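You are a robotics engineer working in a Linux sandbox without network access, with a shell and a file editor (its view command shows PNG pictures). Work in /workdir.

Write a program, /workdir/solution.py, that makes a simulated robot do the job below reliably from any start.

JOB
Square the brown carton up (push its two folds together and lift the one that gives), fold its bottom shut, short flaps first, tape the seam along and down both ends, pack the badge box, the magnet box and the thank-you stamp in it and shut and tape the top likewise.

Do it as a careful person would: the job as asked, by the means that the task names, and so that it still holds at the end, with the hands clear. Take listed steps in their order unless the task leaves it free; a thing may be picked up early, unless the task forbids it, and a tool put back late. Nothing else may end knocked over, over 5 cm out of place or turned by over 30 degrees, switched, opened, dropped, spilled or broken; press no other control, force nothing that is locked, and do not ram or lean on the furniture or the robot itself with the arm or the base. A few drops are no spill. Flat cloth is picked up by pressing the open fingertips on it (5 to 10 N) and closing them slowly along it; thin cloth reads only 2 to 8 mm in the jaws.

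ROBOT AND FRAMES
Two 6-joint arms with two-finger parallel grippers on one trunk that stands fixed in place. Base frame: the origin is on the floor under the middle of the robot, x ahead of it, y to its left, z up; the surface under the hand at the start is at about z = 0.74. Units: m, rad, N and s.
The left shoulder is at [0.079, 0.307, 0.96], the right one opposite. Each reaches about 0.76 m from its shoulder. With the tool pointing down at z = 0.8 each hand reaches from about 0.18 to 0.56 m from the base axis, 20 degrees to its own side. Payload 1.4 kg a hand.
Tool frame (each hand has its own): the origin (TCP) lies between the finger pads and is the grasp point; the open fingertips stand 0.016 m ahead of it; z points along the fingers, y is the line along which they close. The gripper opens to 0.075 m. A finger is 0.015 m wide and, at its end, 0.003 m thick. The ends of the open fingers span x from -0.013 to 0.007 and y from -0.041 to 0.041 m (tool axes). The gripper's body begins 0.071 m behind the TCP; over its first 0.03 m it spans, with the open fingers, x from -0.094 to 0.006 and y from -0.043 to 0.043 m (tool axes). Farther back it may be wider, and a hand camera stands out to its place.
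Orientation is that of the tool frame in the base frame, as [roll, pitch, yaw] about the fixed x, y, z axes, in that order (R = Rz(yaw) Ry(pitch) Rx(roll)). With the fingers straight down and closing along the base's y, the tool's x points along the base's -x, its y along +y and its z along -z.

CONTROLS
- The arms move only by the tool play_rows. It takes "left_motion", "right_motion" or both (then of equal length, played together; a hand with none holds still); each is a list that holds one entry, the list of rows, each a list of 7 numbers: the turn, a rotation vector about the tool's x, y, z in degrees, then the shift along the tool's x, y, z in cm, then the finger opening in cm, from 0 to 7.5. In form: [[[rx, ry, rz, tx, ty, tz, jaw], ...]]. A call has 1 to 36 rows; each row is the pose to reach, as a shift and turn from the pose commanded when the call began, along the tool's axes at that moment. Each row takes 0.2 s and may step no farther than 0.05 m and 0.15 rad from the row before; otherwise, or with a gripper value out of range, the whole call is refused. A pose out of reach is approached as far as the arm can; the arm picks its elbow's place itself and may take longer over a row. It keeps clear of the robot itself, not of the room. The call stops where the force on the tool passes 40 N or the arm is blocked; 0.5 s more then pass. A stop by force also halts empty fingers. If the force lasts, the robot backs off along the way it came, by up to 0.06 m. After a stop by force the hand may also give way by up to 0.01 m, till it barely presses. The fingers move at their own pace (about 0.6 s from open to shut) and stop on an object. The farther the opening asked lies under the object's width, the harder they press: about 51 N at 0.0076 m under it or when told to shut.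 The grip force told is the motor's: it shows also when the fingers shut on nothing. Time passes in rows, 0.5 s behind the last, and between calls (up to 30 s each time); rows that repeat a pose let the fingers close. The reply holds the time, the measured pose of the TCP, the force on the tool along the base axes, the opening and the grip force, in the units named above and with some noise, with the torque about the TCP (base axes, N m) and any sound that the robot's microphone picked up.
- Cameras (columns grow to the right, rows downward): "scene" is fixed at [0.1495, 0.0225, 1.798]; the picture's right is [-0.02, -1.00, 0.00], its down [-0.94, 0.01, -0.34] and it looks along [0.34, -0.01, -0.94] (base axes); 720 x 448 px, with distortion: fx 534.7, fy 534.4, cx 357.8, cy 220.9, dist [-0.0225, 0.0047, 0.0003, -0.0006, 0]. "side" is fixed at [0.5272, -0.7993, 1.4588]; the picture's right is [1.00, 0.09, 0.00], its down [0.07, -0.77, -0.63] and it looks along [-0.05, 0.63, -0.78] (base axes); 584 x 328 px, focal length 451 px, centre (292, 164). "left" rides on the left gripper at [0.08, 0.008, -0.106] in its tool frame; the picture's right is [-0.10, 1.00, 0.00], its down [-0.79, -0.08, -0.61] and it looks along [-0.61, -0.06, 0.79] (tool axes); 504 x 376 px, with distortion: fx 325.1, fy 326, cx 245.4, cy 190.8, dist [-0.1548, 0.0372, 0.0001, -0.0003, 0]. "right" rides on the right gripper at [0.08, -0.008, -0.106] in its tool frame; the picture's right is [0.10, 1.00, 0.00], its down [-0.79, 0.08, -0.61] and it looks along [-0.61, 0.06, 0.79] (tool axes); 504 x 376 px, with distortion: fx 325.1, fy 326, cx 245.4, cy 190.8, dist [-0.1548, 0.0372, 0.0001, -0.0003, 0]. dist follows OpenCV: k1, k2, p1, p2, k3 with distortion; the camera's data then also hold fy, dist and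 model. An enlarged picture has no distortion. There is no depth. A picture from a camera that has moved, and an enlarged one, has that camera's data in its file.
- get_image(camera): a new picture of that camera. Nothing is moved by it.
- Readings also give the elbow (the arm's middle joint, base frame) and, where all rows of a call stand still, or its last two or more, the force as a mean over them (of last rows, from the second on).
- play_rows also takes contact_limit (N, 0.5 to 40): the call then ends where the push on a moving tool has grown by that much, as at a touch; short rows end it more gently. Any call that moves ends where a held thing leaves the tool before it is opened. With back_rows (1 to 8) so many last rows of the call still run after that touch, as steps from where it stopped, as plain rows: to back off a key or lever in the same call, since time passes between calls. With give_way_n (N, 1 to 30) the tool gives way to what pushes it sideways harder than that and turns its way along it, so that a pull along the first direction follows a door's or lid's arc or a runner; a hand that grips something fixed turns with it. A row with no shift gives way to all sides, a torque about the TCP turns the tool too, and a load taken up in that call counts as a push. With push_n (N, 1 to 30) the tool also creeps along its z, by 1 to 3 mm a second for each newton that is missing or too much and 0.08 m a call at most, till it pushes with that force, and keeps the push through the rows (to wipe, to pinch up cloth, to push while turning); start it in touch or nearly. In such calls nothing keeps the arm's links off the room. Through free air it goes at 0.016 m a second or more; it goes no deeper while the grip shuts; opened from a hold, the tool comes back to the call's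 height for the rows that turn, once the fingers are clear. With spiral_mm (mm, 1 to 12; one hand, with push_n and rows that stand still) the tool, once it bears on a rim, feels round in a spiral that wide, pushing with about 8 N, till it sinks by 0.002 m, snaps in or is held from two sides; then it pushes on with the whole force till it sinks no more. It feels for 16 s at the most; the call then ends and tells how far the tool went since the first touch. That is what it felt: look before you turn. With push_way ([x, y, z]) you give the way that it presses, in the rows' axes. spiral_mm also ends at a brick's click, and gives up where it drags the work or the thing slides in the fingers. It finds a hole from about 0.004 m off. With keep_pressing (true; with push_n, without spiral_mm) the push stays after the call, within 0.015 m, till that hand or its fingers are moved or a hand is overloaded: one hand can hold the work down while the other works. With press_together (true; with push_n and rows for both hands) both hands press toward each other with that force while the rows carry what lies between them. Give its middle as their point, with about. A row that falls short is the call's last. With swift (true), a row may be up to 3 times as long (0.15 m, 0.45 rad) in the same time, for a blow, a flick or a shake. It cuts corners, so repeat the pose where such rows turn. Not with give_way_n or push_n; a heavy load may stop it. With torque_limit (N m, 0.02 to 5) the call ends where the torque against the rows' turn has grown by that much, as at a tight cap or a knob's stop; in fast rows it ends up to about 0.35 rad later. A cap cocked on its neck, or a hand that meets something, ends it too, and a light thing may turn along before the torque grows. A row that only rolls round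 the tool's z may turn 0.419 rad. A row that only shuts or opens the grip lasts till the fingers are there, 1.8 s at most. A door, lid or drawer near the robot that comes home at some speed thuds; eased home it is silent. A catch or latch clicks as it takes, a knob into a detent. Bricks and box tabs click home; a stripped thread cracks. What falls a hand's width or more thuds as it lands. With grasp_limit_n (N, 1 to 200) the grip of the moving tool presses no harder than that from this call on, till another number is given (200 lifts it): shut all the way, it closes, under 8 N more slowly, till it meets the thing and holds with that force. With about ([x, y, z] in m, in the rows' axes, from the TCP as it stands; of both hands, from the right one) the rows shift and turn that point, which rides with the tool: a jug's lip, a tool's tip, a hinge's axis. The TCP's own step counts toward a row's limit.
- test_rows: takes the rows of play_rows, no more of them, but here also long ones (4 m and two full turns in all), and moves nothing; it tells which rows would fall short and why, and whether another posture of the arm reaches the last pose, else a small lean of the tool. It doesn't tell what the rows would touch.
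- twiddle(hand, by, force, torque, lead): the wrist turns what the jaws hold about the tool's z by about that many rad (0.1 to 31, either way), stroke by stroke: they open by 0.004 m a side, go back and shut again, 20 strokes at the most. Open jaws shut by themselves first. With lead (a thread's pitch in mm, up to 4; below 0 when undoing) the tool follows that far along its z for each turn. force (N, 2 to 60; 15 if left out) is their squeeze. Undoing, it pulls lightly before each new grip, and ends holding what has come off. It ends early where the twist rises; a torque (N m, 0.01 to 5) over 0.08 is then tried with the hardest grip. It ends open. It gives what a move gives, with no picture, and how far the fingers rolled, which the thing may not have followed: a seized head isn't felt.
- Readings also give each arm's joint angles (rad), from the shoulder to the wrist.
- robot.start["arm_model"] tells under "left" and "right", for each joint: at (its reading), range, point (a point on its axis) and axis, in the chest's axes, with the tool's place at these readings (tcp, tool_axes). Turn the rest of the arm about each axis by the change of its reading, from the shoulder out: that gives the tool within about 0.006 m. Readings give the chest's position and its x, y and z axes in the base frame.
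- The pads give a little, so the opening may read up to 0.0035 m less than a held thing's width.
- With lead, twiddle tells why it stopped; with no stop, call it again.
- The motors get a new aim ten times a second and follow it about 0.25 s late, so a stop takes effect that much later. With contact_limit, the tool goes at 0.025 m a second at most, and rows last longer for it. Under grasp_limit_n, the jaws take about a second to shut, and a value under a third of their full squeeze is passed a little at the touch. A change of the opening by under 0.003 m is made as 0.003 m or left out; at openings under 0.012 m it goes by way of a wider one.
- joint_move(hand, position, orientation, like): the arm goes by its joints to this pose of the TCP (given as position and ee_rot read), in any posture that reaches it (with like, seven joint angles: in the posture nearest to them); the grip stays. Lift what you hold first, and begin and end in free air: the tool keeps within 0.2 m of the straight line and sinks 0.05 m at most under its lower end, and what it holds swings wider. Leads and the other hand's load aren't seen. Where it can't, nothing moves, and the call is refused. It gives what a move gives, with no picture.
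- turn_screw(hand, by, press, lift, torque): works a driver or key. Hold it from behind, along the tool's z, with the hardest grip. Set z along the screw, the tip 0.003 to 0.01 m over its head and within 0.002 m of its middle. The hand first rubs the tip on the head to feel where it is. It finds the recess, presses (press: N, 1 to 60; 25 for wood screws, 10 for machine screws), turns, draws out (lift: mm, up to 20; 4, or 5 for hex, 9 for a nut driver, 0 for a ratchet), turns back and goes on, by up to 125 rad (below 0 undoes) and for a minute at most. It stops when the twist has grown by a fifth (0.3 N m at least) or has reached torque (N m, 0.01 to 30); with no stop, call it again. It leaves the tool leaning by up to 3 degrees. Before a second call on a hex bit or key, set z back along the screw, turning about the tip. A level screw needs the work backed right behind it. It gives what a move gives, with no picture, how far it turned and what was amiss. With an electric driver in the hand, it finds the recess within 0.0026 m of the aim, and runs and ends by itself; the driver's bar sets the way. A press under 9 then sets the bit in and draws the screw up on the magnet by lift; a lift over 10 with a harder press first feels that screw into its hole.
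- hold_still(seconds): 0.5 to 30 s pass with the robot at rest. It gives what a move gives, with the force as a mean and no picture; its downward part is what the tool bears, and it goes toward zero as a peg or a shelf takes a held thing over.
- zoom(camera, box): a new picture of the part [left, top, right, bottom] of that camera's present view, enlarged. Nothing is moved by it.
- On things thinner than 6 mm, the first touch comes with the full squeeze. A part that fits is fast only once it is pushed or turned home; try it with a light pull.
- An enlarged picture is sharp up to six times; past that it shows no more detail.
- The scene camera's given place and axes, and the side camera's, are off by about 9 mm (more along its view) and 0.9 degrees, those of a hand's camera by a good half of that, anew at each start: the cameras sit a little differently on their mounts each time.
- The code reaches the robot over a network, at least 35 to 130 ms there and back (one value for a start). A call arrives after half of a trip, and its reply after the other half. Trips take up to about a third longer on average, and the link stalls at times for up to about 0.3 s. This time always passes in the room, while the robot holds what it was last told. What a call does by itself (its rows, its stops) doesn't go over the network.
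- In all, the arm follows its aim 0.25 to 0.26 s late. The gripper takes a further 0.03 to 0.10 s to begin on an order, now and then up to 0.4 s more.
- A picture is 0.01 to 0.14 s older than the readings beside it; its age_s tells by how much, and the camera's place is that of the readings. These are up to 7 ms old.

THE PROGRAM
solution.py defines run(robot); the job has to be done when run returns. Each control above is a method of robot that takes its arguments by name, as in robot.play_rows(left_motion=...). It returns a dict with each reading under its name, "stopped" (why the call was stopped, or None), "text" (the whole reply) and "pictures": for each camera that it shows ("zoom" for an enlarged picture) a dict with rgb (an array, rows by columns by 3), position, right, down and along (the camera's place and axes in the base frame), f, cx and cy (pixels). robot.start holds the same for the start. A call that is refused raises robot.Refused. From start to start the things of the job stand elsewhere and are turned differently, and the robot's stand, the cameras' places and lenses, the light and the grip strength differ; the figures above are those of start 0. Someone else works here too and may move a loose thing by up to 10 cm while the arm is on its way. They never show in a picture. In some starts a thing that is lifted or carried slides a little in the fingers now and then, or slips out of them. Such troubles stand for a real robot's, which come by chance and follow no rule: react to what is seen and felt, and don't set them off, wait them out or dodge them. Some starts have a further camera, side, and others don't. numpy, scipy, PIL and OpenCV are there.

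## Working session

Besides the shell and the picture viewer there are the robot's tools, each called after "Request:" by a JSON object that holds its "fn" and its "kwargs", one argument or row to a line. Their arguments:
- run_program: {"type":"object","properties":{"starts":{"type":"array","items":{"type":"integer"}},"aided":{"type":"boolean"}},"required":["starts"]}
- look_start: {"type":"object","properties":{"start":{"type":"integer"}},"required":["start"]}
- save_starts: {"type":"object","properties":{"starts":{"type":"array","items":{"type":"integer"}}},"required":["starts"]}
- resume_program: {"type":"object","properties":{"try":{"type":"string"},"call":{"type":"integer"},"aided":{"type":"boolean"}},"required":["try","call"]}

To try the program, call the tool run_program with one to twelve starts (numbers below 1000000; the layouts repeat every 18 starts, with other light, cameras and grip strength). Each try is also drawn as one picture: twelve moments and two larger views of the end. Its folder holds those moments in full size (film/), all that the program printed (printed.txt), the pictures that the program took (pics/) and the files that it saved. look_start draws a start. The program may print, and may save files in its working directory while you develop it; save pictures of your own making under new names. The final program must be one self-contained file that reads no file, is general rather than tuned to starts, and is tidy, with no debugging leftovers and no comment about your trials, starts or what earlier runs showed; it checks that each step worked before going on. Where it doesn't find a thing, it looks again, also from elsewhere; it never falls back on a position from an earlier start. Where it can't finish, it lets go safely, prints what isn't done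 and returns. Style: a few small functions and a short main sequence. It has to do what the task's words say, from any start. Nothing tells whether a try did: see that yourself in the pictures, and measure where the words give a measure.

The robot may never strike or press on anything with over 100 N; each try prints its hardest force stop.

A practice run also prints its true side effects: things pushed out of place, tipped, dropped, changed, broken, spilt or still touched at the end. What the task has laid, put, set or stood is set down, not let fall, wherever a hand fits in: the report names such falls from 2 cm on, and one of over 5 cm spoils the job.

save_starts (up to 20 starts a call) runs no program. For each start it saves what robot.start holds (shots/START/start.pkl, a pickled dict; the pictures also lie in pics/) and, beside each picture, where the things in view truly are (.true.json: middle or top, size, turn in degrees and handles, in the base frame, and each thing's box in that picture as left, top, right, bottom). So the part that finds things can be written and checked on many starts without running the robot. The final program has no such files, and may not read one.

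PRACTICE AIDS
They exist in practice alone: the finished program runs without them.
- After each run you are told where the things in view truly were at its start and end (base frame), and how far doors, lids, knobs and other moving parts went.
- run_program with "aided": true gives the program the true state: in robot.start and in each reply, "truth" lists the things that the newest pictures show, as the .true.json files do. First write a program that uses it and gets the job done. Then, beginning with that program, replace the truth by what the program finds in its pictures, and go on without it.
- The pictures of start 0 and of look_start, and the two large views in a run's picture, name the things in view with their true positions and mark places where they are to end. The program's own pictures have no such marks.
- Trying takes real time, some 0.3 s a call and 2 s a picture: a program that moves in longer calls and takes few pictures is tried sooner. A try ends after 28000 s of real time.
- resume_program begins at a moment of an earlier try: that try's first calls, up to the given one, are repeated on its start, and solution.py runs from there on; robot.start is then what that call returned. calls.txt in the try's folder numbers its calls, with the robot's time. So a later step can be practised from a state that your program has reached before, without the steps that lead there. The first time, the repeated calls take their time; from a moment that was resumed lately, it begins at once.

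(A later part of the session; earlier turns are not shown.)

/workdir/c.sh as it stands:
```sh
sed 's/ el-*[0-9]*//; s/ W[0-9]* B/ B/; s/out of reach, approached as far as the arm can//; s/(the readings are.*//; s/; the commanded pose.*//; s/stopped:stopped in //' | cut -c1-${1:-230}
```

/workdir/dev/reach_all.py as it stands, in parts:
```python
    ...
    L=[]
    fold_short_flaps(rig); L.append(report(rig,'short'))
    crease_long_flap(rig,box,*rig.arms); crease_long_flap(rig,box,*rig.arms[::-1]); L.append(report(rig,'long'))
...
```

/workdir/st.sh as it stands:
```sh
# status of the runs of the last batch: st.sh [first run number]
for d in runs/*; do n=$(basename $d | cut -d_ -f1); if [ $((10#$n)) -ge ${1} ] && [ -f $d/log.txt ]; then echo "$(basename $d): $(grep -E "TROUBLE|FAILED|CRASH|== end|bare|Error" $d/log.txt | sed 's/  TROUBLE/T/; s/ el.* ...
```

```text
truly, at the end (base frame, m): brown carton middle [0.354, 0.031, 0.792], turned 21.0 degrees; badge box middle [0.386, -0.007, 0.761], turned 23.0 degrees; brown carton inside top [0.381, -0.041, 0.748], turned 21.0 degrees; magnet box middle [0.406, -0.065, 0.763], turned -158.0 degrees; thank-you stamp middle [0.384, -0.014, 0.788], turned -159.0 degrees; teal tape gun middle [0.444, -0.499, 0.769], turned 24.0 degrees; brown carton left top flap middle [0.315, -0.065, 0.835], turned to 95.8 degrees (shut 90.0, open 0.0); brown carton back top flap middle [0.401, -0.075, 0.843], turned to 90.5 degrees (shut 90.0, open 0.0); brown carton left wall middle [0.28, -0.08, 0.792], turned to 87.4 degrees (shut 90.0, open 0.0); brown carton back wall middle [0.415, -0.11, 0.792], turned to 92.6 degrees (shut 90.0, open 0.0); brown carton front top flap middle [0.367, -0.005, 0.843], turned to 90.5 degrees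 (shut 90.0, open 0.0); brown carton left bottom flap middle [0.315, -0.065, 0.748], turned to 94.3 degrees (shut 90.0, open 0.0)
truly, parts that move: brown carton left bottom flap turns from 90 (shut) to 0 (open) degrees: 0 at the start, 0 to 167.6 on the way, 94.3 at the end; brown carton front bottom flap turns from 90 (shut) to 0 (open) degrees: 0 at the start, -1.4 to 90.5 on the way, 90 at the end; brown carton left wall turns from 90 (shut) to 0 (open) degrees: 2 at the start, 2 to 135 on the way, 87.4 at the end; brown carton back bottom flap turns from 90 (shut) to 0 (open) degrees: 0 at the start, -23 to 90.5 on the way, 90 at the end; brown carton right bottom flap turns from 90 (shut) to 0 (open) degrees: -0 at the start, -0 to 167.5 on the way, 89.7 at the end; brown carton back wall turns from 90 (shut) to 0 (open) degrees: 178 at the start, 45 to 178 on the way, 92.6 at the end; brown carton left top flap turns from 90 (shut) to 0 (open) degrees: 0 at the start, 0 to 166.2 on the way, 95.8 at the end; brown carton right wall turns from 90 (shut) to 0 (open) degrees: 2 at the start, 2 to 135 on the way, 87.4 at the end
square: the flat carton could not be brought between the arms
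pack: the badge box is not in the fingers
pack: stopped in row 4 (left hand): the held thing left the tool; the commanded pose is now the measured one
pack: stopped in row 3 (left hand): the held thing left the tool; the commanded pose is now the measured one

start 31: the program ran to its end; ended at 839 s after 535 calls; force stops 0; side effects: none; picture: runs/107_start31/film.png
truly, at the start (base frame, m): brown carton middle [0.513, -0.089, 0.742], turned -95.0 degrees; badge box middle [0.316, 0.065, 0.755], turned -110.0 degrees; brown carton inside top [0.469, -0.085, 0.818], turned -95.0 degrees; magnet box middle [0.428, 0.133, 0.757], turned -24.0 degrees; thank-you stamp middle [0.549, 0.076, 0.752], turned 171.0 degrees; brown carton back bottom flap middle [0.412, -0.231, 0.751], turned to 0.0 degrees (shut 90.0, open 0.0); brown carton front bottom flap middle [0.425, -0.081, 0.742], turned to 0.0 degrees (shut 90.0, open 0.0); brown carton left bottom flap middle [0.432, -0.047, 0.748], turned to 0.0 degrees (shut 90.0, open 0.0); brown carton back wall middle [0.501, -0.238, 0.751], turned to 178.0 degrees (shut 90.0, open 0.0); brown carton left wall middle [0.516, -0.054, 0.748], turned to 2.0 degrees (shut 90.0, open 0.0); brown carton back top flap middle [0.589, -0.245, 0.751], turned to 0.0 degrees (shut 90.0, open 0.0); brown carton front top flap middle [0.602, -0.096, 0.742], turned to 0.0 degrees (shut 90.0, open 0.0); brown carton left top flap middle [0.601, -0.061, 0.748], turned to 0.0 degrees (shut 90.0, open 0.0); teal tape gun middle [0.46, -0.469, 0.769], turned 31.0 degrees; leaflet middle [0.779, -0.17, 0.873], turned -93.0 degrees
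truly, at the end (base frame, m): brown carton middle [0.356, 0.029, 0.792], turned 18.0 degrees; badge box middle [0.38, -0.015, 0.76], turned -160.0 degrees; magnet box middle [0.397, -0.073, 0.765], turned 18.0 degrees; thank-you stamp middle [0.377, -0.017, 0.788], turned -162.0 degrees; teal tape gun middle [0.463, -0.472, 0.769], turned 32.0 degrees; brown carton left top flap middle [0.312, -0.065, 0.835], turned to 96.5 degrees (shut 90.0, open 0.0); brown carton back top flap middle [0.398, -0.079, 0.843], turned to 90.5 degrees (shut 90.0, open 0.0); brown carton back wall middle [0.409, -0.115, 0.792], turned to 92.6 degrees (shut 90.0, open 0.0); brown carton left wall middle [0.276, -0.078, 0.792], turned to 87.4 degrees (shut 90.0, open 0.0); brown carton front top flap middle [0.368, -0.008, 0.843], turned to 90.5 degrees (shut 90.0, open 0.0)
truly, parts that move: brown carton back bottom flap turns from 90 (shut) to 0 (open) degrees: 0 at the start, -22 to 90.6 on the way, 90 at the end; brown carton front bottom flap turns from 90 (shut) to 0 (open) degrees: 0 at the start, 0 to 90.5 on the way, 90 at the end; brown carton left bottom flap turns from 90 (shut) to 0 (open) degrees: 0 at the start, -0.2 to 168.5 on the way, 89.7 at the end; brown carton back wall turns from 90 (shut) to 0 (open) degrees: 178 at the start, 45 to 178 on the way, 92.6 at the end; brown carton left wall turns from 90 (shut) to 0 (open) degrees: 2 at the start, 2 to 135 on the way, 87.4 at the end; brown carton back top flap turns from 90 (shut) to 0 (open) degrees: 0 at the start, -0.9 to 90.6 on the way, 90.5 at the end; brown carton front top flap turns from 90 (shut) to 0 (open) degrees: 0 at the start, -0.7 to 90.5 on the way, 90.5 at the end; brown carton left top flap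 turns from 90 (shut) to 0 (open) degrees: 0 at the start, 0 to 166.6 on the way, 96.5 at the end
clear_table: the magnet box slipped from the fingers

start 32: the program ran to its end; ended at 796 s after 512 calls; force stops 0; side effects: none; picture: runs/107_start32/film.png
truly, at the start (base frame, m): badge box middle [0.451, -0.01, 0.755], turned -33.0 degrees; brown carton inside top [0.414, -0.192, 0.818], turned -112.0 degrees; magnet box middle [0.436, 0.163, 0.757], turned 96.0 degrees; thank-you stamp middle [0.701, 0.06, 0.752], turned -178.0 degrees; brown carton front bottom flap middle [0.373, -0.175, 0.742], turned to 0.0 degrees (shut 90.0, open 0.0); brown carton left bottom flap middle [0.39, -0.144, 0.748], turned to 0.0 degrees (shut 90.0, open 0.0); brown carton back bottom flap middle [0.318, -0.314, 0.751], turned to 0.0 degrees (shut 90.0, open 0.0); brown carton left wall middle [0.469, -0.175, 0.748], turned to 2.0 degrees (shut 90.0, open 0.0); brown carton back wall middle [0.4, -0.347, 0.751], turned to 178.0 degrees (shut 90.0, open 0.0); brown carton right bottom flap middle [0.308, -0.348, 0.744], turned to -0.0 degrees (shut 90.0, open 0.0); brown carton right wall middle [0.387, -0.38, 0.744], turned to 2.0 degrees (shut 90.0, open 0.0); brown carton left top flap middle [0.548, -0.207, 0.748], turned to 0.0 degrees (shut 90.0, open 0.0); brown carton front top flap middle [0.538, -0.241, 0.742], turned to 0.0 degrees (shut 90.0, open 0.0); brown carton back top flap middle [0.483, -0.38, 0.751], turned to 0.0 degrees (shut 90.0, open 0.0)
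truly, at the end (base frame, m): brown carton middle [0.365, 0.039, 0.792], turned 18.0 degrees; badge box middle [0.39, -0.005, 0.761], turned 19.0 degrees; brown carton inside top [0.388, -0.035, 0.748], turned 18.0 degrees; magnet box middle [0.41, -0.061, 0.763], turned -162.0 degrees; thank-you stamp middle [0.391, -0.005, 0.788], turned -163.0 degrees; brown carton left top flap middle [0.321, -0.055, 0.835], turned to 96.5 degrees (shut 90.0, open 0.0); brown carton back top flap middle [0.406, -0.069, 0.843], turned to 90.5 degrees (shut 90.0, open 0.0); brown carton back wall middle [0.418, -0.106, 0.792], turned to 92.6 degrees (shut 90.0, open 0.0); brown carton left wall middle [0.285, -0.068, 0.792], turned to 87.4 degrees (shut 90.0, open 0.0)
truly, parts that move: brown carton front bottom flap turns from 90 (shut) to 0 (open) degrees: 0 at the start, -0.3 to 90.5 on the way, 90 at the end; brown carton left bottom flap turns from 90 (shut) to 0 (open) degrees: 0 at the start, 0 to 165.4 on the way, 93.8 at the end; brown carton back bottom flap turns from 90 (shut) to 0 (open) degrees: 0 at the start, -22.5 to 90.5 on the way, 90 at the end; brown carton left wall turns from 90 (shut) to 0 (open) degrees: 2 at the start, 2 to 135 on the way, 87.4 at the end; brown carton back wall turns from 90 (shut) to 0 (open) degrees: 178 at the start, 45 to 178 on the way, 92.6 at the end; brown carton right bottom flap turns from 90 (shut) to 0 (open) degrees: -0 at the start, -0 to 167.9 on the way, 89.7 at the end; brown carton right wall turns from 90 (shut) to 0 (open) degrees: 2 at the start, 2 to 135 on the way, 87.4 at the end; brown carton left top flap turns from 90 (shut) to 0 (open) degrees: 0 at the start, 0 to 164.8 on the way, 96.5 at the end

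start 33: the program ran to its end; ended at 1646 s after 1054 calls; force stops 0; side effects: none; picture: runs/107_start33/film.png
truly, at the start (base frame, m): brown carton middle [0.33, -0.055, 0.742], turned -84.0 degrees; badge box middle [0.413, 0.148, 0.755], turned 78.0 degrees; brown carton inside top [0.286, -0.06, 0.818], turned -84.0 degrees; magnet box middle [0.611, 0.205, 0.757], turned 142.0 degrees; thank-you stamp middle [0.498, 0.107, 0.752], turned 74.0 degrees; brown carton left bottom flap middle [0.242, -0.029, 0.748], turned to 0.0 degrees (shut 90.0, open 0.0); brown carton front bottom flap middle [0.242, -0.064, 0.742], turned to 0.0 degrees (shut 90.0, open 0.0); brown carton left wall middle [0.326, -0.02, 0.748], turned to 2.0 degrees (shut 90.0, open 0.0); brown carton back bottom flap middle [0.258, -0.213, 0.751], turned to 0.0 degrees (shut 90.0, open 0.0); brown carton back wall middle [0.346, -0.204, 0.751], turned to 178.0 degrees (shut 90.0, open 0.0); brown carton left top flap middle [0.411, -0.011, 0.748], turned to 0.0 degrees (shut 90.0, open 0.0); brown carton front top flap middle [0.418, -0.045, 0.742], turned to 0.0 degrees (shut 90.0, open 0.0); brown carton back top flap middle [0.435, -0.194, 0.751], turned to 0.0 degrees (shut 90.0, open 0.0)
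truly, at the end (base frame, m): brown carton middle [0.369, 0.031, 0.794], turned 17.0 degrees; badge box middle [0.392, -0.016, 0.761], turned 19.0 degrees; brown carton inside top [0.391, -0.042, 0.749], turned 17.0 degrees; magnet box middle [0.413, -0.074, 0.763], turned -164.0 degrees; thank-you stamp middle [0.389, -0.016, 0.789], turned -163.0 degrees; brown carton back top flap middle [0.42, -0.115, 0.881], turned to 0.2 degrees (shut 90.0, open 0.0); teal tape gun middle [0.436, -0.465, 0.769], turned -14.0 degrees; brown carton left top flap middle [0.323, -0.062, 0.838], turned to 93.0 degrees (shut 90.0, open 0.0); brown carton front top flap middle [0.37, 0.029, 0.883], turned to 1.3 degrees (shut 90.0, open 0.0); brown carton back wall middle [0.42, -0.114, 0.792], turned to 92.6 degrees (shut 90.0, open 0.0); brown carton left wall middle [0.287, -0.074, 0.793], turned to 87.4 degrees (shut 90.0, open 0.0); brown carton left bottom flap middle [0.323, -0.061, 0.75], turned to 94.6 degrees (shut 90.0, open 0.0)
truly, parts that move: brown carton left bottom flap turns from 90 (shut) to 0 (open) degrees: 0 at the start, 0 to 166.9 on the way, 94.6 at the end; brown carton front bottom flap turns from 90 (shut) to 0 (open) degrees: 0 at the start, 0 to 90.5 on the way, 89.3 at the end; brown carton left wall turns from 90 (shut) to 0 (open) degrees: 2 at the start, 2 to 135 on the way, 87.4 at the end; brown carton back bottom flap turns from 90 (shut) to 0 (open) degrees: 0 at the start, -21 to 90.6 on the way, 89.3 at the end; brown carton back wall turns from 90 (shut) to 0 (open) degrees: 178 at the start, 45 to 178 on the way, 92.6 at the end; brown carton left top flap turns from 90 (shut) to 0 (open) degrees: 0 at the start, 0 to 161.3 on the way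, 93 at the end; brown carton front top flap turns from 90 (shut) to 0 (open) degrees: 0 at the start, -1.5 to 8.4 on the way, 1.3 at the end; brown carton back top flap turns from 90 (shut) to 0 (open) degrees: 0 at the start, -2.6 to 4.6 on the way, 0.2 at the end
clear_table: the thank-you stamp is not in the fingers
tape: stopped in row 12 (right hand): the arm was blocked; the commanded pose is now the measured one
fold_long_flaps: a long flap does not stay bent
fold_long_flaps: a long flap does not stay bent
fold_long_flaps: a long flap does not stay bent
fold_long_flaps: a long flap does not stay bent

start 34: the program ran to its end; ended at 1360 s after 878 calls; force stops 0; side effects: none; picture: runs/107_start34/film.png
truly, at the start (base frame, m): brown carton middle [0.371, -0.257, 0.742], turned -92.0 degrees; badge box middle [0.366, -0.077, 0.755], turned -15.0 degrees; brown carton inside top [0.326, -0.256, 0.818], turned -92.0 degrees; magnet box middle [0.292, 0.034, 0.757], turned 5.0 degrees; thank-you stamp middle [0.272, -0.065, 0.752], turned -148.0 degrees; brown carton front bottom flap middle [0.282, -0.254, 0.742], turned to 0.0 degrees (shut 90.0, open 0.0); brown carton back bottom flap middle [0.276, -0.404, 0.751], turned to 0.0 degrees (shut 90.0, open 0.0); brown carton left bottom flap middle [0.287, -0.219, 0.748], turned to 0.0 degrees (shut 90.0, open 0.0); brown carton right bottom flap middle [0.279, -0.439, 0.744], turned to -0.0 degrees (shut 90.0, open 0.0); brown carton back wall middle [0.365, -0.407, 0.751], turned to 178.0 degrees (shut 90.0, open 0.0); brown carton left wall middle [0.372, -0.222, 0.748], turned to 2.0 degrees (shut 90.0, open 0.0); brown carton right wall middle [0.363, -0.443, 0.744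], turned to 2.0 degrees (shut 90.0, open 0.0); brown carton front top flap middle [0.46, -0.261, 0.742], turned to 0.0 degrees (shut 90.0, open 0.0); brown carton left top flap middle [0.457, -0.226, 0.748], turned to 0.0 degrees (shut 90.0, open 0.0); brown carton back top flap middle [0.454, -0.411, 0.751], turned to 0.0 degrees (shut 90.0, open 0.0); teal tape gun middle [0.385, -0.61, 0.769], turned 9.0 degrees
truly, at the end (base frame, m): brown carton middle [0.363, 0.029, 0.794], turned 20.0 degrees; badge box middle [0.385, -0.017, 0.761], turned 23.0 degrees; brown carton inside top [0.389, -0.043, 0.749], turned 20.0 degrees; magnet box middle [0.413, -0.073, 0.763], turned 21.0 degrees; thank-you stamp middle [0.386, -0.017, 0.789], turned -158.0 degrees; brown carton back top flap middle [0.422, -0.114, 0.881], turned to 0.8 degrees (shut 90.0, open 0.0); brown carton left top flap middle [0.323, -0.066, 0.839], turned to 91.4 degrees (shut 90.0, open 0.0); teal tape gun middle [0.394, -0.615, 0.769], turned 9.0 degrees; brown carton left wall middle [0.287, -0.08, 0.793], turned to 87.4 degrees (shut 90.0, open 0.0); brown carton back wall middle [0.422, -0.113, 0.792], turned to 92.6 degrees (shut 90.0, open 0.0); brown carton front top flap middle [0.364, 0.027, 0.883], turned to 1.3 degrees (shut 90.0, open 0.0); brown carton left bottom flap middle [0.322, -0.065, 0.749], turned to 93.9 degrees (shut 90.0, open 0.0)
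truly, parts that move: brown carton front bottom flap turns from 90 (shut) to 0 (open) degrees: 0 at the start, 0 to 90.5 on the way, 89.4 at the end; brown carton back bottom flap turns from 90 (shut) to 0 (open) degrees: 0 at the start, -20.3 to 90.5 on the way, 89.4 at the end; brown carton left bottom flap turns from 90 (shut) to 0 (open) degrees: 0 at the start, 0 to 164.5 on the way, 93.9 at the end; brown carton right bottom flap turns from 90 (shut) to 0 (open) degrees: -0 at the start, -0 to 166.7 on the way, 89.7 at the end; brown carton back wall turns from 90 (shut) to 0 (open) degrees: 178 at the start, 45 to 178 on the way, 92.6 at the end; brown carton left wall turns from 90 (shut) to 0 (open) degrees: 2 at the start, 2 to 135 on the way, 87.4 at the end; brown carton right wall turns from 90 (shut) to 0 (open) degrees: 2 at the start, 2 to 135 on the way, 87.4 at the end; brown carton front top flap turns from 90 (shut) to 0 (open) degrees: 0 at the start, -1.4 to 8.3 on the way, 1.3 at the end
fold_long_flaps: a long flap does not stay bent
fold_long_flaps: a long flap does not stay bent
fold_long_flaps: a long flap does not stay bent
fold_long_flaps: a long flap does not stay bent

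start 35: the program ran to its end; ended at 869 s after 548 calls; force stops 0; side effects: none; picture: runs/107_start35/film.png
truly, at the start (base frame, m): badge box middle [0.206, 0.041, 0.755], turned -30.0 degrees; brown carton inside top [0.273, -0.254, 0.818], turned -11.0 degrees; magnet box middle [0.327, 0.009, 0.757], turned 89.0 degrees; thank-you stamp middle [0.327, 0.112, 0.752], turned 128.0 degrees; brown carton left top flap middle [0.263, -0.12, 0.748], turned to 0.0 degrees (shut 90.0, open 0.0); brown carton front top flap middle [0.298, -0.123, 0.742], turned to 0.0 degrees (shut 90.0, open 0.0); brown carton back bottom flap middle [0.412, -0.326, 0.751], turned to 0.0 degrees (shut 90.0, open 0.0); brown carton front bottom flap middle [0.265, -0.298, 0.742], turned to 0.0 degrees (shut 90.0, open 0.0); brown carton left bottom flap middle [0.231, -0.287, 0.748], turned to 0.0 degrees (shut 90.0, open 0.0); brown carton back wall middle [0.429, -0.239, 0.751], turned to 178.0 degrees (shut 90.0, open 0.0); brown carton left wall middle [0.247, -0.204, 0.748], turned to 2.0 degrees (shut 90.0, open 0.0); brown carton back top flap middle [0.446, -0.151, 0.751], turned to 0.0 degrees (shut 90.0, open 0.0); teal tape gun middle [0.432, -0.545, 0.769], turned -8.0 degrees; leaflet middle [0.68, -0.116, 0.873], turned -94.0 degrees
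truly, at the end (base frame, m): brown carton middle [0.367, 0.033, 0.792], turned 18.0 degrees; badge box middle [0.395, -0.008, 0.761], turned 21.0 degrees; brown carton inside top [0.391, -0.039, 0.748], turned 18.0 degrees; magnet box middle [0.413, -0.065, 0.763], turned -162.0 degrees; thank-you stamp middle [0.393, -0.009, 0.788], turned -161.0 degrees; teal tape gun middle [0.436, -0.552, 0.769], turned -8.0 degrees; brown carton left top flap middle [0.323, -0.06, 0.834], turned to 97.5 degrees (shut 90.0, open 0.0); brown carton back top flap middle [0.409, -0.074, 0.843], turned to 90.5 degrees (shut 90.0, open 0.0); brown carton back wall middle [0.421, -0.11, 0.792], turned to 92.6 degrees (shut 90.0, open 0.0); brown carton left wall middle [0.288, -0.074, 0.792], turned to 87.4 degrees (shut 90.0, open 0.0); brown carton front top flap middle [0.379, -0.003, 0.843], turned to 90.5 degrees (shut 90.0, open 0.0); brown carton left bottom flap middle [0.323, -0.06, 0.748], turned to 93.2 degrees (shut 90.0, open 0.0)
truly, parts that move: brown carton left top flap turns from 90 (shut) to 0 (open) degrees: 0 at the start, 0 to 169.1 on the way, 97.5 at the end; brown carton front top flap turns from 90 (shut) to 0 (open) degrees: 0 at the start, -1.1 to 90.5 on the way, 90.5 at the end; brown carton back bottom flap turns from 90 (shut) to 0 (open) degrees: 0 at the start, -22.6 to 90.6 on the way, 90 at the end; brown carton front bottom flap turns from 90 (shut) to 0 (open) degrees: 0 at the start, -1 to 90.5 on the way, 90 at the end; brown carton left bottom flap turns from 90 (shut) to 0 (open) degrees: 0 at the start, 0 to 166.7 on the way, 93.2 at the end; brown carton back wall turns from 90 (shut) to 0 (open) degrees: 178 at the start, 45 to 178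 on the way, 92.6 at the end; brown carton left wall turns from 90 (shut) to 0 (open) degrees: 2 at the start, 2 to 135 on the way, 87.4 at the end; brown carton back top flap turns from 90 (shut) to 0 (open) degrees: 0 at the start, -1.5 to 90.5 on the way, 90.5 at the end
clear_table: the thank-you stamp is not in the fingers
clear_table: left hand out of reach, approached as far as the arm can
```

```bash
cd /workdir && ./st.sh 107 | cut -c1-420; sed -n '/== fold_long_flaps2/,$p' runs/107_start34/log.txt | grep -v "pic " | head -60 | sed 's/ B[0-9\/]* T/ T/' | ./c.sh 190
```

```text
107_start24: T square stopped in row 4 (left hand): the force on the tool passed its limit at 40 N (the readings are from after the stop); the commanded pose is no;  bare [0. 0. 0.];  bare [0. 0. 0.];== end #505 787s C[387 -33 792] az18 W87 B93/90/90/90 T92/96/90/90;
107_start25:   bare [0. 0. 0.];T pack the badge box is not in the fingers;  bare [0. 0. 0.];== end #537 844s C[386 -44 792] az21 W87 B94/90/90/90 T97/97/90/90;
107_start26:   bare [0. 0. 0.];T pack the thank-you stamp is not in the fingers;  bare [0. 0. 0.];== end #572 899s C[387 -48 792] az19 W87 B94/90/90/90 T95/97/90/90;
107_start27:   bare [0. 0. 0.];  bare [0. 0. 0.];== end #496 781s C[383 -39 792] az21 W87 B93/90/90/90 T95/95/90/90;
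107_start28:   bare [0. 0. 0.];  bare [0. 0. 0.];== end #501 798s C[386 -42 792] az20 W87 B92/90/90/90 T95/99/90/90;
107_start29:   bare [0. 0. 0.];  bare [0. 0. 0.];== end #525 799s C[386 -47 792] az19 W87 B90/90/90/90 T97/99/90/90;
107_start30: T square the flat carton could not be brought between the arms;  bare [0. 0. 0.];T pack the badge box is not in the fingers;T pack stopped in row 4 (left hand): the held thing left the tool; the commanded pose is now the measured one;T pack stopped in row 3 (left hand): the held thing left the tool; the commanded pose is now the measured one;  bare [0. 0. 0.];== end #656 1020s C[389 -41 792] az21 W87 B94
107_start31: T clear_table the magnet box slipped from the fingers;  bare [0. 0. 0.];  bare [0. 0. 0.];== end #535 839s C[384 -40 792] az18 W87 B90/90/90/90 T96/98/90/90;
107_start32:   bare [0. 0. 0.];  bare [0. 0. 0.];== end #512 796s C[384 -33 792] az18 W87 B94/90/90/90 T96/98/90/90;
107_start33: T clear_table the thank-you stamp is not in the fingers;T tape stopped in row 12 (right hand): the arm was blocked; the commanded pose is now the measured one;  bare [0. 0. 0.];T fold_long_flaps a long flap does not stay bent;T fold_long_flaps a long flap does not stay bent;T fold_long_flaps a long flap does not stay bent;T fold_long_flaps a long flap does not stay bent;== FAILED fold_long_flaps2;
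107_start34:   bare [0. 0. 0.];T fold_long_flaps a long flap does not stay bent;T fold_long_flaps a long flap does not stay bent;T fold_long_flaps a long flap does not stay bent;T fold_long_flaps a long flap does not stay bent;== FAILED fold_long_flaps2;
107_start35: T clear_table the thank-you stamp is not in the fingers;T clear_table left hand out of reach, approached as far as the arm can;  bare [0. 0. 0.];  bare [0. 0. 0.];== end #548 869s C[381 -37 792] az18 W87 B93/90/90/90 T98/98/90/90;
== fold_long_flaps2 #381 617s C[381 -48 792] az19 W87 T92/52/-1/0
  box [380 -50] [19 92 0 95 95 1 -1] 0.94 0.96 true C[381 -48 792] az19 W87 T92/52/-1/0
  flaps [-1  2]
#383 623s crease_long_flap |l[336 68 939] e[-4 1 -4]1d F[0 0 1] g0 |r[416 -164 864] e[-3 -1 -4]2d F[-3 1 0] g75 C[381 -48 792] az19 W87 T92/52/-1/0
#384 624s crease_long_flap |l[344 47 899] e[-5 5 -3]2d F[-2 2 0] g0 |r[406 -138 822] e[-4 -1 -5]1d F[4 0 -1] g75 C[381 -48 792] az19 W87 T92/52/-1/0
#385 625s crease_long_flap |l[357 19 906] e[1 -3 3]1d F[-4 8 1] g0 |r[404 -125 825] e[-4 4 -3]1d F[5 -8 -1] g75 C[380 -47 793] az19 W87 T91/52/7/0
  long 12 0.35 61 19 66
#386 627s crease_long_flap |l[365 17 903] e[4 10 10]3d F[-6 11 7] g0 |r[406 -129 823] e[-2 0 -5]1d F[5 -6 -1] g75 C[385 -50 792] az18 W87 T91/52/8/0
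  long 31 0.3 56 20 63
#387 628s crease_long_flap |l[365 18 903] e[3 11 11]3d F[-6 14 9] g0 |r[405 -129 823] e[-2 0 -5]1d F[4 -9 -1] g75 C[385 -50 792] az18 W87 T91/52/8/0
  long 32 0.46 55 20 63
#388 629s crease_long_flap |l[365 18 902] e[3 11 11]3d F[-7 16 7] g0 |r[405 -129 823] e[-3 0 -5]1d F[8 -12 0] g75 C[385 -50 792] az18 W87 T91/52/8/0
  long 32 0.65 55 19 63
#389 630s crease_long_flap |l[365 18 903] e[3 11 11]3d F[-7 17 10] g0 |r[405 -129 823] e[-3 0 -5]1d F[8 -15 0] g75 C[385 -50 792] az18 W87 T91/53/8/0
  long 31 0.83 55 19 63
#390 632s crease_long_flap |l[365 18 903] e[4 11 11]3d F[-6 18 10] g0 |r[403 -129 822] e[-4 0 -5]1d F[6 -16 -1] g75 C[385 -51 792] az18 W87 T91/53/8/0
  long 31 0.9 55 19 63
#391 633s crease_long_flap |l[365 18 902] e[4 11 11]3d F[-6 17 10] g0 |r[403 -129 822] e[-4 0 -5]1d F[6 -16 -1] g75 C[385 -51 792] az18 W87 T91/53/8/0
  long 31 0.9 55 19 63
#392 634s crease_long_flap |l[365 18 903] e[4 11 11]3d F[-6 17 10] g0 |r[404 -129 823] e[-4 0 -5]1d F[7 -16 -1] g75 C[385 -51 792] az18 W87 T91/53/8/0
  long 31 0.9 55 19 63
#393 635s crease_long_flap |l[365 18 903] e[4 11 11]3d F[-6 18 10] g0 |r[404 -130 823] e[-4 0 -5]1d F[6 -17 -1] g75 C[385 -51 792] az18 W87 T91/53/8/0
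  long 31 0.9 55 19 63
#394 636s crease_long_flap |l[365 17 903] e[4 10 12]3d F[-7 18 10] g0 |r[404 -130 823] e[-4 0 -5]1d F[6 -16 -1] g75 C[385 -51 793] az18 W87 T91/53/8/0
  long 31 0.9 55 19 63
#395 638s crease_long_flap |l[366 16 904] e[4 10 12]3d F[-6 18 9] g0 |r[404 -130 822] e[-4 -1 -5]1d F[6 -15 -1] g75 C[386 -51 794] az18 W87 T91/54/8/0
  long 31 0.9 55 20 64
#396 639s crease_long_flap |l[366 16 904] e[4 10 13]3d F[-8 18 10] g0 |r[404 -130 822] e[-4 -1 -5]1d F[6 -16 -1] g75 C[386 -51 794] az18 W87 T91/54/8/0
  long 32 0.9 55 20 64
#397 640s crease_long_flap |l[366 16 904] e[4 9 13]3d F[-8 18 11] g0 |r[404 -130 822] e[-4 -1 -5]1d F[7 -16 -1] g75 C[386 -51 794] az18 W87 T91/54/8/0
  long 32 0.9 55 20 65
#398 641s crease_long_flap |l[366 16 904] e[4 9 13]3d F[-8 18 10] g0 |r[404 -131 822] e[-4 -1 -5]1d F[6 -16 -1] g75 C[386 -51 794] az18 W87 T91/54/8/0
  long 32 0.9 55 20 65
#399 642s crease_long_flap |l[366 16 904] e[4 9 13]3d F[-7 18 10] g0 |r[404 -131 823] e[-4 -1 -5]1d F[6 -16 -2] g75 C[386 -51 794] az18 W87 T91/54/8/0
  long 32 0.9 55 20 65
#400 644s crease_long_flap |l[366 15 904] e[4 9 13]3d F[-7 18 11] g0 |r[404 -131 823] e[-4 -1 -5]1d F[6 -16 0] g75 C[386 -51 794] az18 W87 T91/54/8/0
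  long 32 0.9 55 20 65
#401 645s crease_long_flap |l[366 15 904] e[4 9 13]3d F[-7 18 12] g0 |r[404 -131 823] e[-4 -1 -5]1d F[6 -16 -2] g75 C[386 -51 794] az18 W87 T91/54/8/0
  long 32 0.9 55 20 65
#402 646s crease_long_flap |l[366 15 904] e[4 9 13]3d F[-7 18 11] g0 |r[404 -131 823] e[-4 -1 -5]1d F[7 -16 -1] g75 C[386 -52 794] az18 W87 T91/55/8/0
  long 32 0.9 55 20 65
#403 647s crease_long_flap |l[366 15 905] e[5 9 13]3d F[-7 18 10] g0 |r[404 -131 823] e[-3 -1 -5]1d F[6 -16 -2] g75 C[386 -52 794] az18 W87 T91/55/8/0
  long 32 0.9 55 20 65
#404 648s crease_long_flap |l[366 15 905] e[5 9 14]3d F[-8 18 11] g0 |r[404 -131 823] e[-3 -1 -4]1d F[6 -16 -1] g75 C[386 -52 794] az18 W87 T91/55/8/0
  long 32 0.9 55 20 65
#405 650s crease_long_flap |l[350 38 907] e[-1 1 -2]1d F[0 -2 0] g0 |r[418 -153 827] e[1 0 0]1d F[-4 1 -1] g75 C[384 -52 792] az18 W87 T91/52/1/0
#406 655s rest C[384 -52 792] az18 W87 T91/52/1/0
  box [384 -54] [18 92 0 95 95 3 -1] 0.95 0.96 true C[384 -52 792] az18 W87 T91/52/1/0
  flaps [1 1]
#408 658s carry |l[323 96 842] e[-12 7 -12]4d F[0 1 0] g0 |r[422 -199 847] e[-9 -2 -7]2d F[-1 -1 0] g0 C[384 -52 792] az18 W87 T91/52/1/0
#409 660s carry |l[349 34 808] e[-6 4 -6]2d F[-2 2 1] g0 |r[408 -138 811] e[-3 0 -4]1d F[3 0 0] g0 C[384 -52 792] az18 W87 T91/52/1/0
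#410 661s carry |l[354 31 813] e[-2 1 -1]1d F[-1 1 -1] g0 |r[413 -139 814] e[1 -1 -1]0d F[1 0 -1] g0 C[384 -52 792] az18 W87 T91/52/1/0
#411 662s carry |l[356 30 814] e[0 1 0]0d F[0 0 -2] g0 |r[414 -139 815] e[2 -1 1]0d F[2 0 -2] g0 C[384 -52 792] az18 W87 T91/52/1/0
#412 664s carry |l[358 19 817] e[0 -3 2]1d F[-4 8 2] g0 |r[404 -128 813] e[-5 2 -2]1d F[5 -6 -1] g0 C[384 -52 792] az18 W87 T91/52/1/0
#413 666s carry |l[359 30 818] e[1 -5 3]1d F[0 3 -2] g0 |r[407 -117 812] e[-5 -1 -2]1d F[-1 -6 0] g0 C[386 -41 792] az20 W87 T91/52/1/0
#414 667s carry |l[355 38 815] e[-1 -2 1]1d F[1 -2 -2] g0 |r[412 -118 814] e[-1 2 -1]0d F[-2 0 1] g0 C[386 -41 792] az20 W87 T91/52/1/0
#415 668s carry |l[342 99 863] e[7 -3 8]3d F[2 -1 0] g0 |r[441 -183 852] e[6 -1 -3]1d F[0 0 -2] g0 C[386 -41 792] az20 W87 T91/52/1/0
#416 671s rest C[386 -41 792] az20 W87 T91/52/1/0
  box [386 -43] [20 92 0 95 95 3 -1] 0.95 0.96 true C[386 -41 792] az20 W87 T91/52/1/0
  flaps [1 0]
```

```bash
cd /workdir && for s in 33 34 32; do sed -n '/== fold_short_flaps2/,/== fold_long_flaps2/p' runs/107_start$s/log.txt | grep -v "pic \|carry\|rest" | sed 's/ B[0-9\/]* T/ T/; s/fold_short_flaps//' | ./c.sh 190; done; grep -h "== fold_long_flaps" runs/{094,098,099,105,107}_*/log.txt | awk '{print ($2 ~ /2$/) ? "top " $NF : "bot " $(NF-1)}' | cut -d/ -f1,2 | sort | awk '{printf "%s ", $2}'
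```

```text
== 2 #461 741s C[382 -30 792] az18 W87 T0/0/-2/1
  box [383 -31] [18 92 0 2 0 1 0] 0.96 0.97 true C[382 -30 792] az18 W87 T0/0/-2/1
  flaps [-1  0]
#465 749s  |l[531 21 931] e[-6 -1 -5]1d F[-4 0 -2] g54 |r[227 -86 932] e[-2 -3 -4]2d F[1 0 2] g55 C[382 -30 792] az18 W87 T0/0/-2/1
#466 751s  |l[534 20 898] e[-2 -2 1]0d F[-5 2 -1] g54 |r[228 -85 893] e[-1 -2 -3]1d F[1 0 2] g55 C[382 -30 792] az18 W87 T0/0/-2/1
#467 755s  |l[463 3 833] e[-8 3 17]1d F[-1 0 11] g54 |r[291 -63 812] e[-3 -1 -3]1d F[-2 1 2] g55 C[381 -31 792] az19 W87 T128/92/-2/0
#468 757s  |l[479 1 834] e[8 1 18]3d F[0 0 7] g13 |r[289 -66 813] e[-5 -4 -3]2d F[-1 1 2] g14 C[387 -32 792] az18 W87 T161/93/-2/0
#469 758s  |l[489 2 836] e[17 2 20]5d F[1 1 4] g55 |r[289 -67 813] e[-5 -5 -3]2d F[-1 0 2] g55 C[382 -36 792] az18 W87 T130/94/-2/0
#470 760s  |l[480 -2 835] e[9 -2 19]3d F[0 0 5] g13 |r[288 -69 812] e[-6 -6 -3]2d F[-2 0 2] g14 C[385 -35 792] az18 W87 T161/91/-2/0
#471 762s  |l[490 -3 839] e[18 -3 23]5d F[0 0 3] g55 |r[287 -69 811] e[-7 -7 -4]2d F[-1 -1 1] g55 C[379 -39 792] az18 W87 T130/90/-2/0 left hand :row 1 (row 1: the arm can't take that pose f
#472 763s  |l[491 -2 838] e[0 1 0]0d F[-1 2 3] g55 |r[287 -69 811] e[-7 -7 -4]2d F[-1 0 1] g55 C[379 -39 792] az18 W87 T130/90/-2/0
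#473 764s  |l[491 -2 839] e[0 1 1]0d F[-1 1 3] g55 |r[286 -69 811] e[0 1 0]0d F[0 0 0] g55 C[379 -39 792] az18 W87 T130/89/-2/0
#474 765s  |l[491 -2 839] e[1 1 1]0d F[-1 1 3] g55 |r[286 -69 811] e[0 1 0]0d F[0 0 2] g55 C[379 -39 792] az18 W87 T130/89/-2/0
#475 767s  |l[495 11 932] e[1 3 -4]1d F[3 -2 1] g55 |r[274 -69 936] e[2 0 -1]1d F[0 0 -2] g55 C[376 -39 792] az18 W87 T93/53/-2/0
  box [375 -40] [18 91 0 95 95 1 -1] 0.9 0.92 true C[376 -39 792] az18 W87 T93/53/-2/0
  flaps [-1  0]
  light [0.379 0.306] [0.59  0.873]
== fold_long_flaps2 #478 770s C[376 -39 792] az18 W87 T93/53/-2/0
== 2 #367 590s C[386 -39 792] az21 W87 T0/1/-1/1
  box [387 -40] [21 92 0 3 0 1 -1] 0.95 0.97 true C[386 -39 792] az21 W87 T0/1/-1/1
  flaps [-1  1]
#371 598s  |l[531 20 932] e[-7 1 -4]1d F[-3 0 -1] g55 |r[234 -103 933] e[-2 -3 -3]2d F[0 -1 2] g55 C[386 -39 792] az21 W87 T0/1/-1/1
#372 600s  |l[537 18 897] e[-2 0 1]0d F[-5 2 -1] g55 |r[235 -100 895] e[-1 -1 -2]1d F[0 -1 1] g55 C[386 -39 792] az21 W87 T0/1/-1/1
#373 604s  |l[466 -3 834] e[-7 3 19]1d F[-2 0 11] g54 |r[294 -79 812] e[-6 -4 -3]2d F[-2 -1 2] g55 C[386 -39 792] az21 W87 T126/91/-1/0
#374 605s  |l[480 -7 836] e[6 -1 21]2d F[0 0 7] g13 |r[291 -82 813] e[-9 -6 -3]3d F[-2 -2 4] g14 C[391 -41 792] az19 W87 T160/90/-1/0
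#375 607s  |l[491 -5 838] e[16 0 22]5d F[1 1 5] g55 |r[290 -83 811] e[-9 -7 -4]3d F[0 0 2] g55 C[388 -44 792] az19 W87 T131/91/-1/0
#376 609s  |l[485 -9 836] e[10 -3 20]4d F[0 -1 5] g13 |r[289 -84 812] e[-10 -8 -4]4d F[-3 0 4] g14 C[390 -45 792] az18 W87 T161/91/-1/0
#377 611s  |l[496 -7 838] e[20 -1 22]6d F[1 0 6] g55 |r[289 -84 811] e[-11 -8 -4]4d F[0 -1 2] g55 C[385 -48 792] az18 W87 T130/91/-1/0
#378 613s  |l[495 5 931] e[-1 2 -5]1d F[2 -1 2] g55 |r[277 -84 935] e[-1 0 -1]1d F[0 0 -2] g55 C[381 -48 792] az19 W87 T92/52/-1/0
  box [380 -50] [19 92 0 95 95 1 -1] 0.95 0.97 true C[381 -48 792] az19 W87 T92/52/-1/0
  flaps [-1  0]
  light [0.428 0.266] [0.57  0.792]
== fold_long_flaps2 #381 617s C[381 -48 792] az19 W87 T92/52/-1/0
== 2 #376 587s C[387 -29 792] az19 W87 T0/1/-1/0
  box [387 -31] [19 93 0 1 1 0 45] 0.77 0.97 true C[387 -29 792] az19 W87 T0/1/-1/0
  flaps [-1 -1]
#380 594s  |l[535 24 934] e[-5 1 -3]1d F[-4 1 -1] g55 |r[231 -87 934] e[-3 -2 -2]1d F[0 0 1] g55 C[387 -29 792] az19 W87 T0/1/-1/0
#381 596s  |l[539 24 899] e[-1 1 2]0d F[-5 2 -1] g55 |r[232 -87 895] e[-2 -2 -2]1d F[0 0 2] g55 C[387 -29 792] az19 W87 T0/1/-1/0
#382 600s  |l[470 6 805] e[-4 4 -11]2d F[2 -2 2] g55 |r[296 -64 814] e[-3 -1 -2]1d F[-1 -1 3] g55 C[386 -29 792] az20 W87 T128/128/-1/0
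#383 602s  |l[482 6 805] e[7 5 -10]2d F[1 0 -1] g12 |r[288 -67 814] e[-10 -4 -1]3d F[0 -1 2] g14 C[384 -32 793] az19 W87 T162/167/-1/0 row 2 (left hand): the held thing left the tool
#384 603s  |l[483 8 804] e[0 0 0]0d F[1 0 0] g12 |r[288 -67 814] e[-10 -4 -1]3d F[0 1 0] g14 C[384 -32 793] az19 W87 T162/167/-1/0
#385 603s  |l[483 8 804] e[0 0 0]0d F[0 -1 -1] g12 |r[286 -68 813] e[0 0 0]0d F[-1 1 0] g14 C[384 -32 793] az19 W87 T162/167/-1/0
#386 605s  |l[483 8 804] e[0 0 0]0d F[0 0 0] g55 |r[287 -67 814] e[0 1 0]0d F[1 0 2] g55 C[384 -32 792] az19 W87 T134/139/-1/0
#387 606s  |l[484 7 805] e[1 -1 0]0d F[0 0 -2] g12 |r[286 -66 814] e[-1 1 1]0d F[-1 0 1] g12 C[385 -33 792] az19 W87 T165/167/-1/0 row 2 (right hand): the held thing left the tool
#388 607s  |l[484 7 805] e[0 0 0]0d F[1 0 -1] g12 |r[285 -66 814] e[-1 2 1]1d F[-1 -1 0] g12 C[385 -33 792] az19 W87 T165/167/-1/0
#389 608s  |l[484 7 805] e[0 0 0]0d F[1 0 -2] g12 |r[285 -66 814] e[0 0 0]0d F[0 0 0] g12 C[385 -33 792] az19 W87 T165/167/-1/0
#390 609s  |l[484 6 805] e[0 0 0]0d F[-1 0 1] g55 |r[286 -66 814] e[1 1 0]0d F[0 0 2] g55 C[385 -33 792] az19 W87 T134/139/-1/0
#391 611s  |l[499 12 932] e[1 3 -4]1d F[4 -2 1] g55 |r[280 -71 935] e[4 -1 -1]1d F[0 0 -1] g55 C[385 -33 792] az19 W87 T97/98/-1/0
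  box [386 -34] [18 94 0 95 95 0 0] 0.79 0.99 true C[385 -33 792] az19 W87 T97/98/-1/0
  flaps [-2  3]
  light [0.392 0.182] [0.736 0.731]
== fold_long_flaps2 #394 615s C[385 -33 792] az19 W87 T97/98/-1/0
B100/100 B102/103 B103/104 B104/104 B104/105 B105/105 B105/105 B105/106 B106/106 B106/106 B106/107 B106/107 B106/107 B106/107 B107/107 B107/107 B107/107 B107/107 B107/108 B107/108 B108/108 B108/108 B108/109 B109/109 B95/94 B96/95 B96/98 B97/96 B97/97 B97/98 B98/101 B98/98 B98/99 T92/52 T92/96 T93/53 T94/95 T94/96 T95/95 T95/95 T95/96 T95/96 T95/97 T95/97 T95/97 T96/97 T96/97 T96/97 T97/96 T97/97 T97/98 T97/98 T97/98 T97/99 T98/100 T98/94 T98/96 T98/97 T98/98 T98/99 T99/96 T99/98 
```

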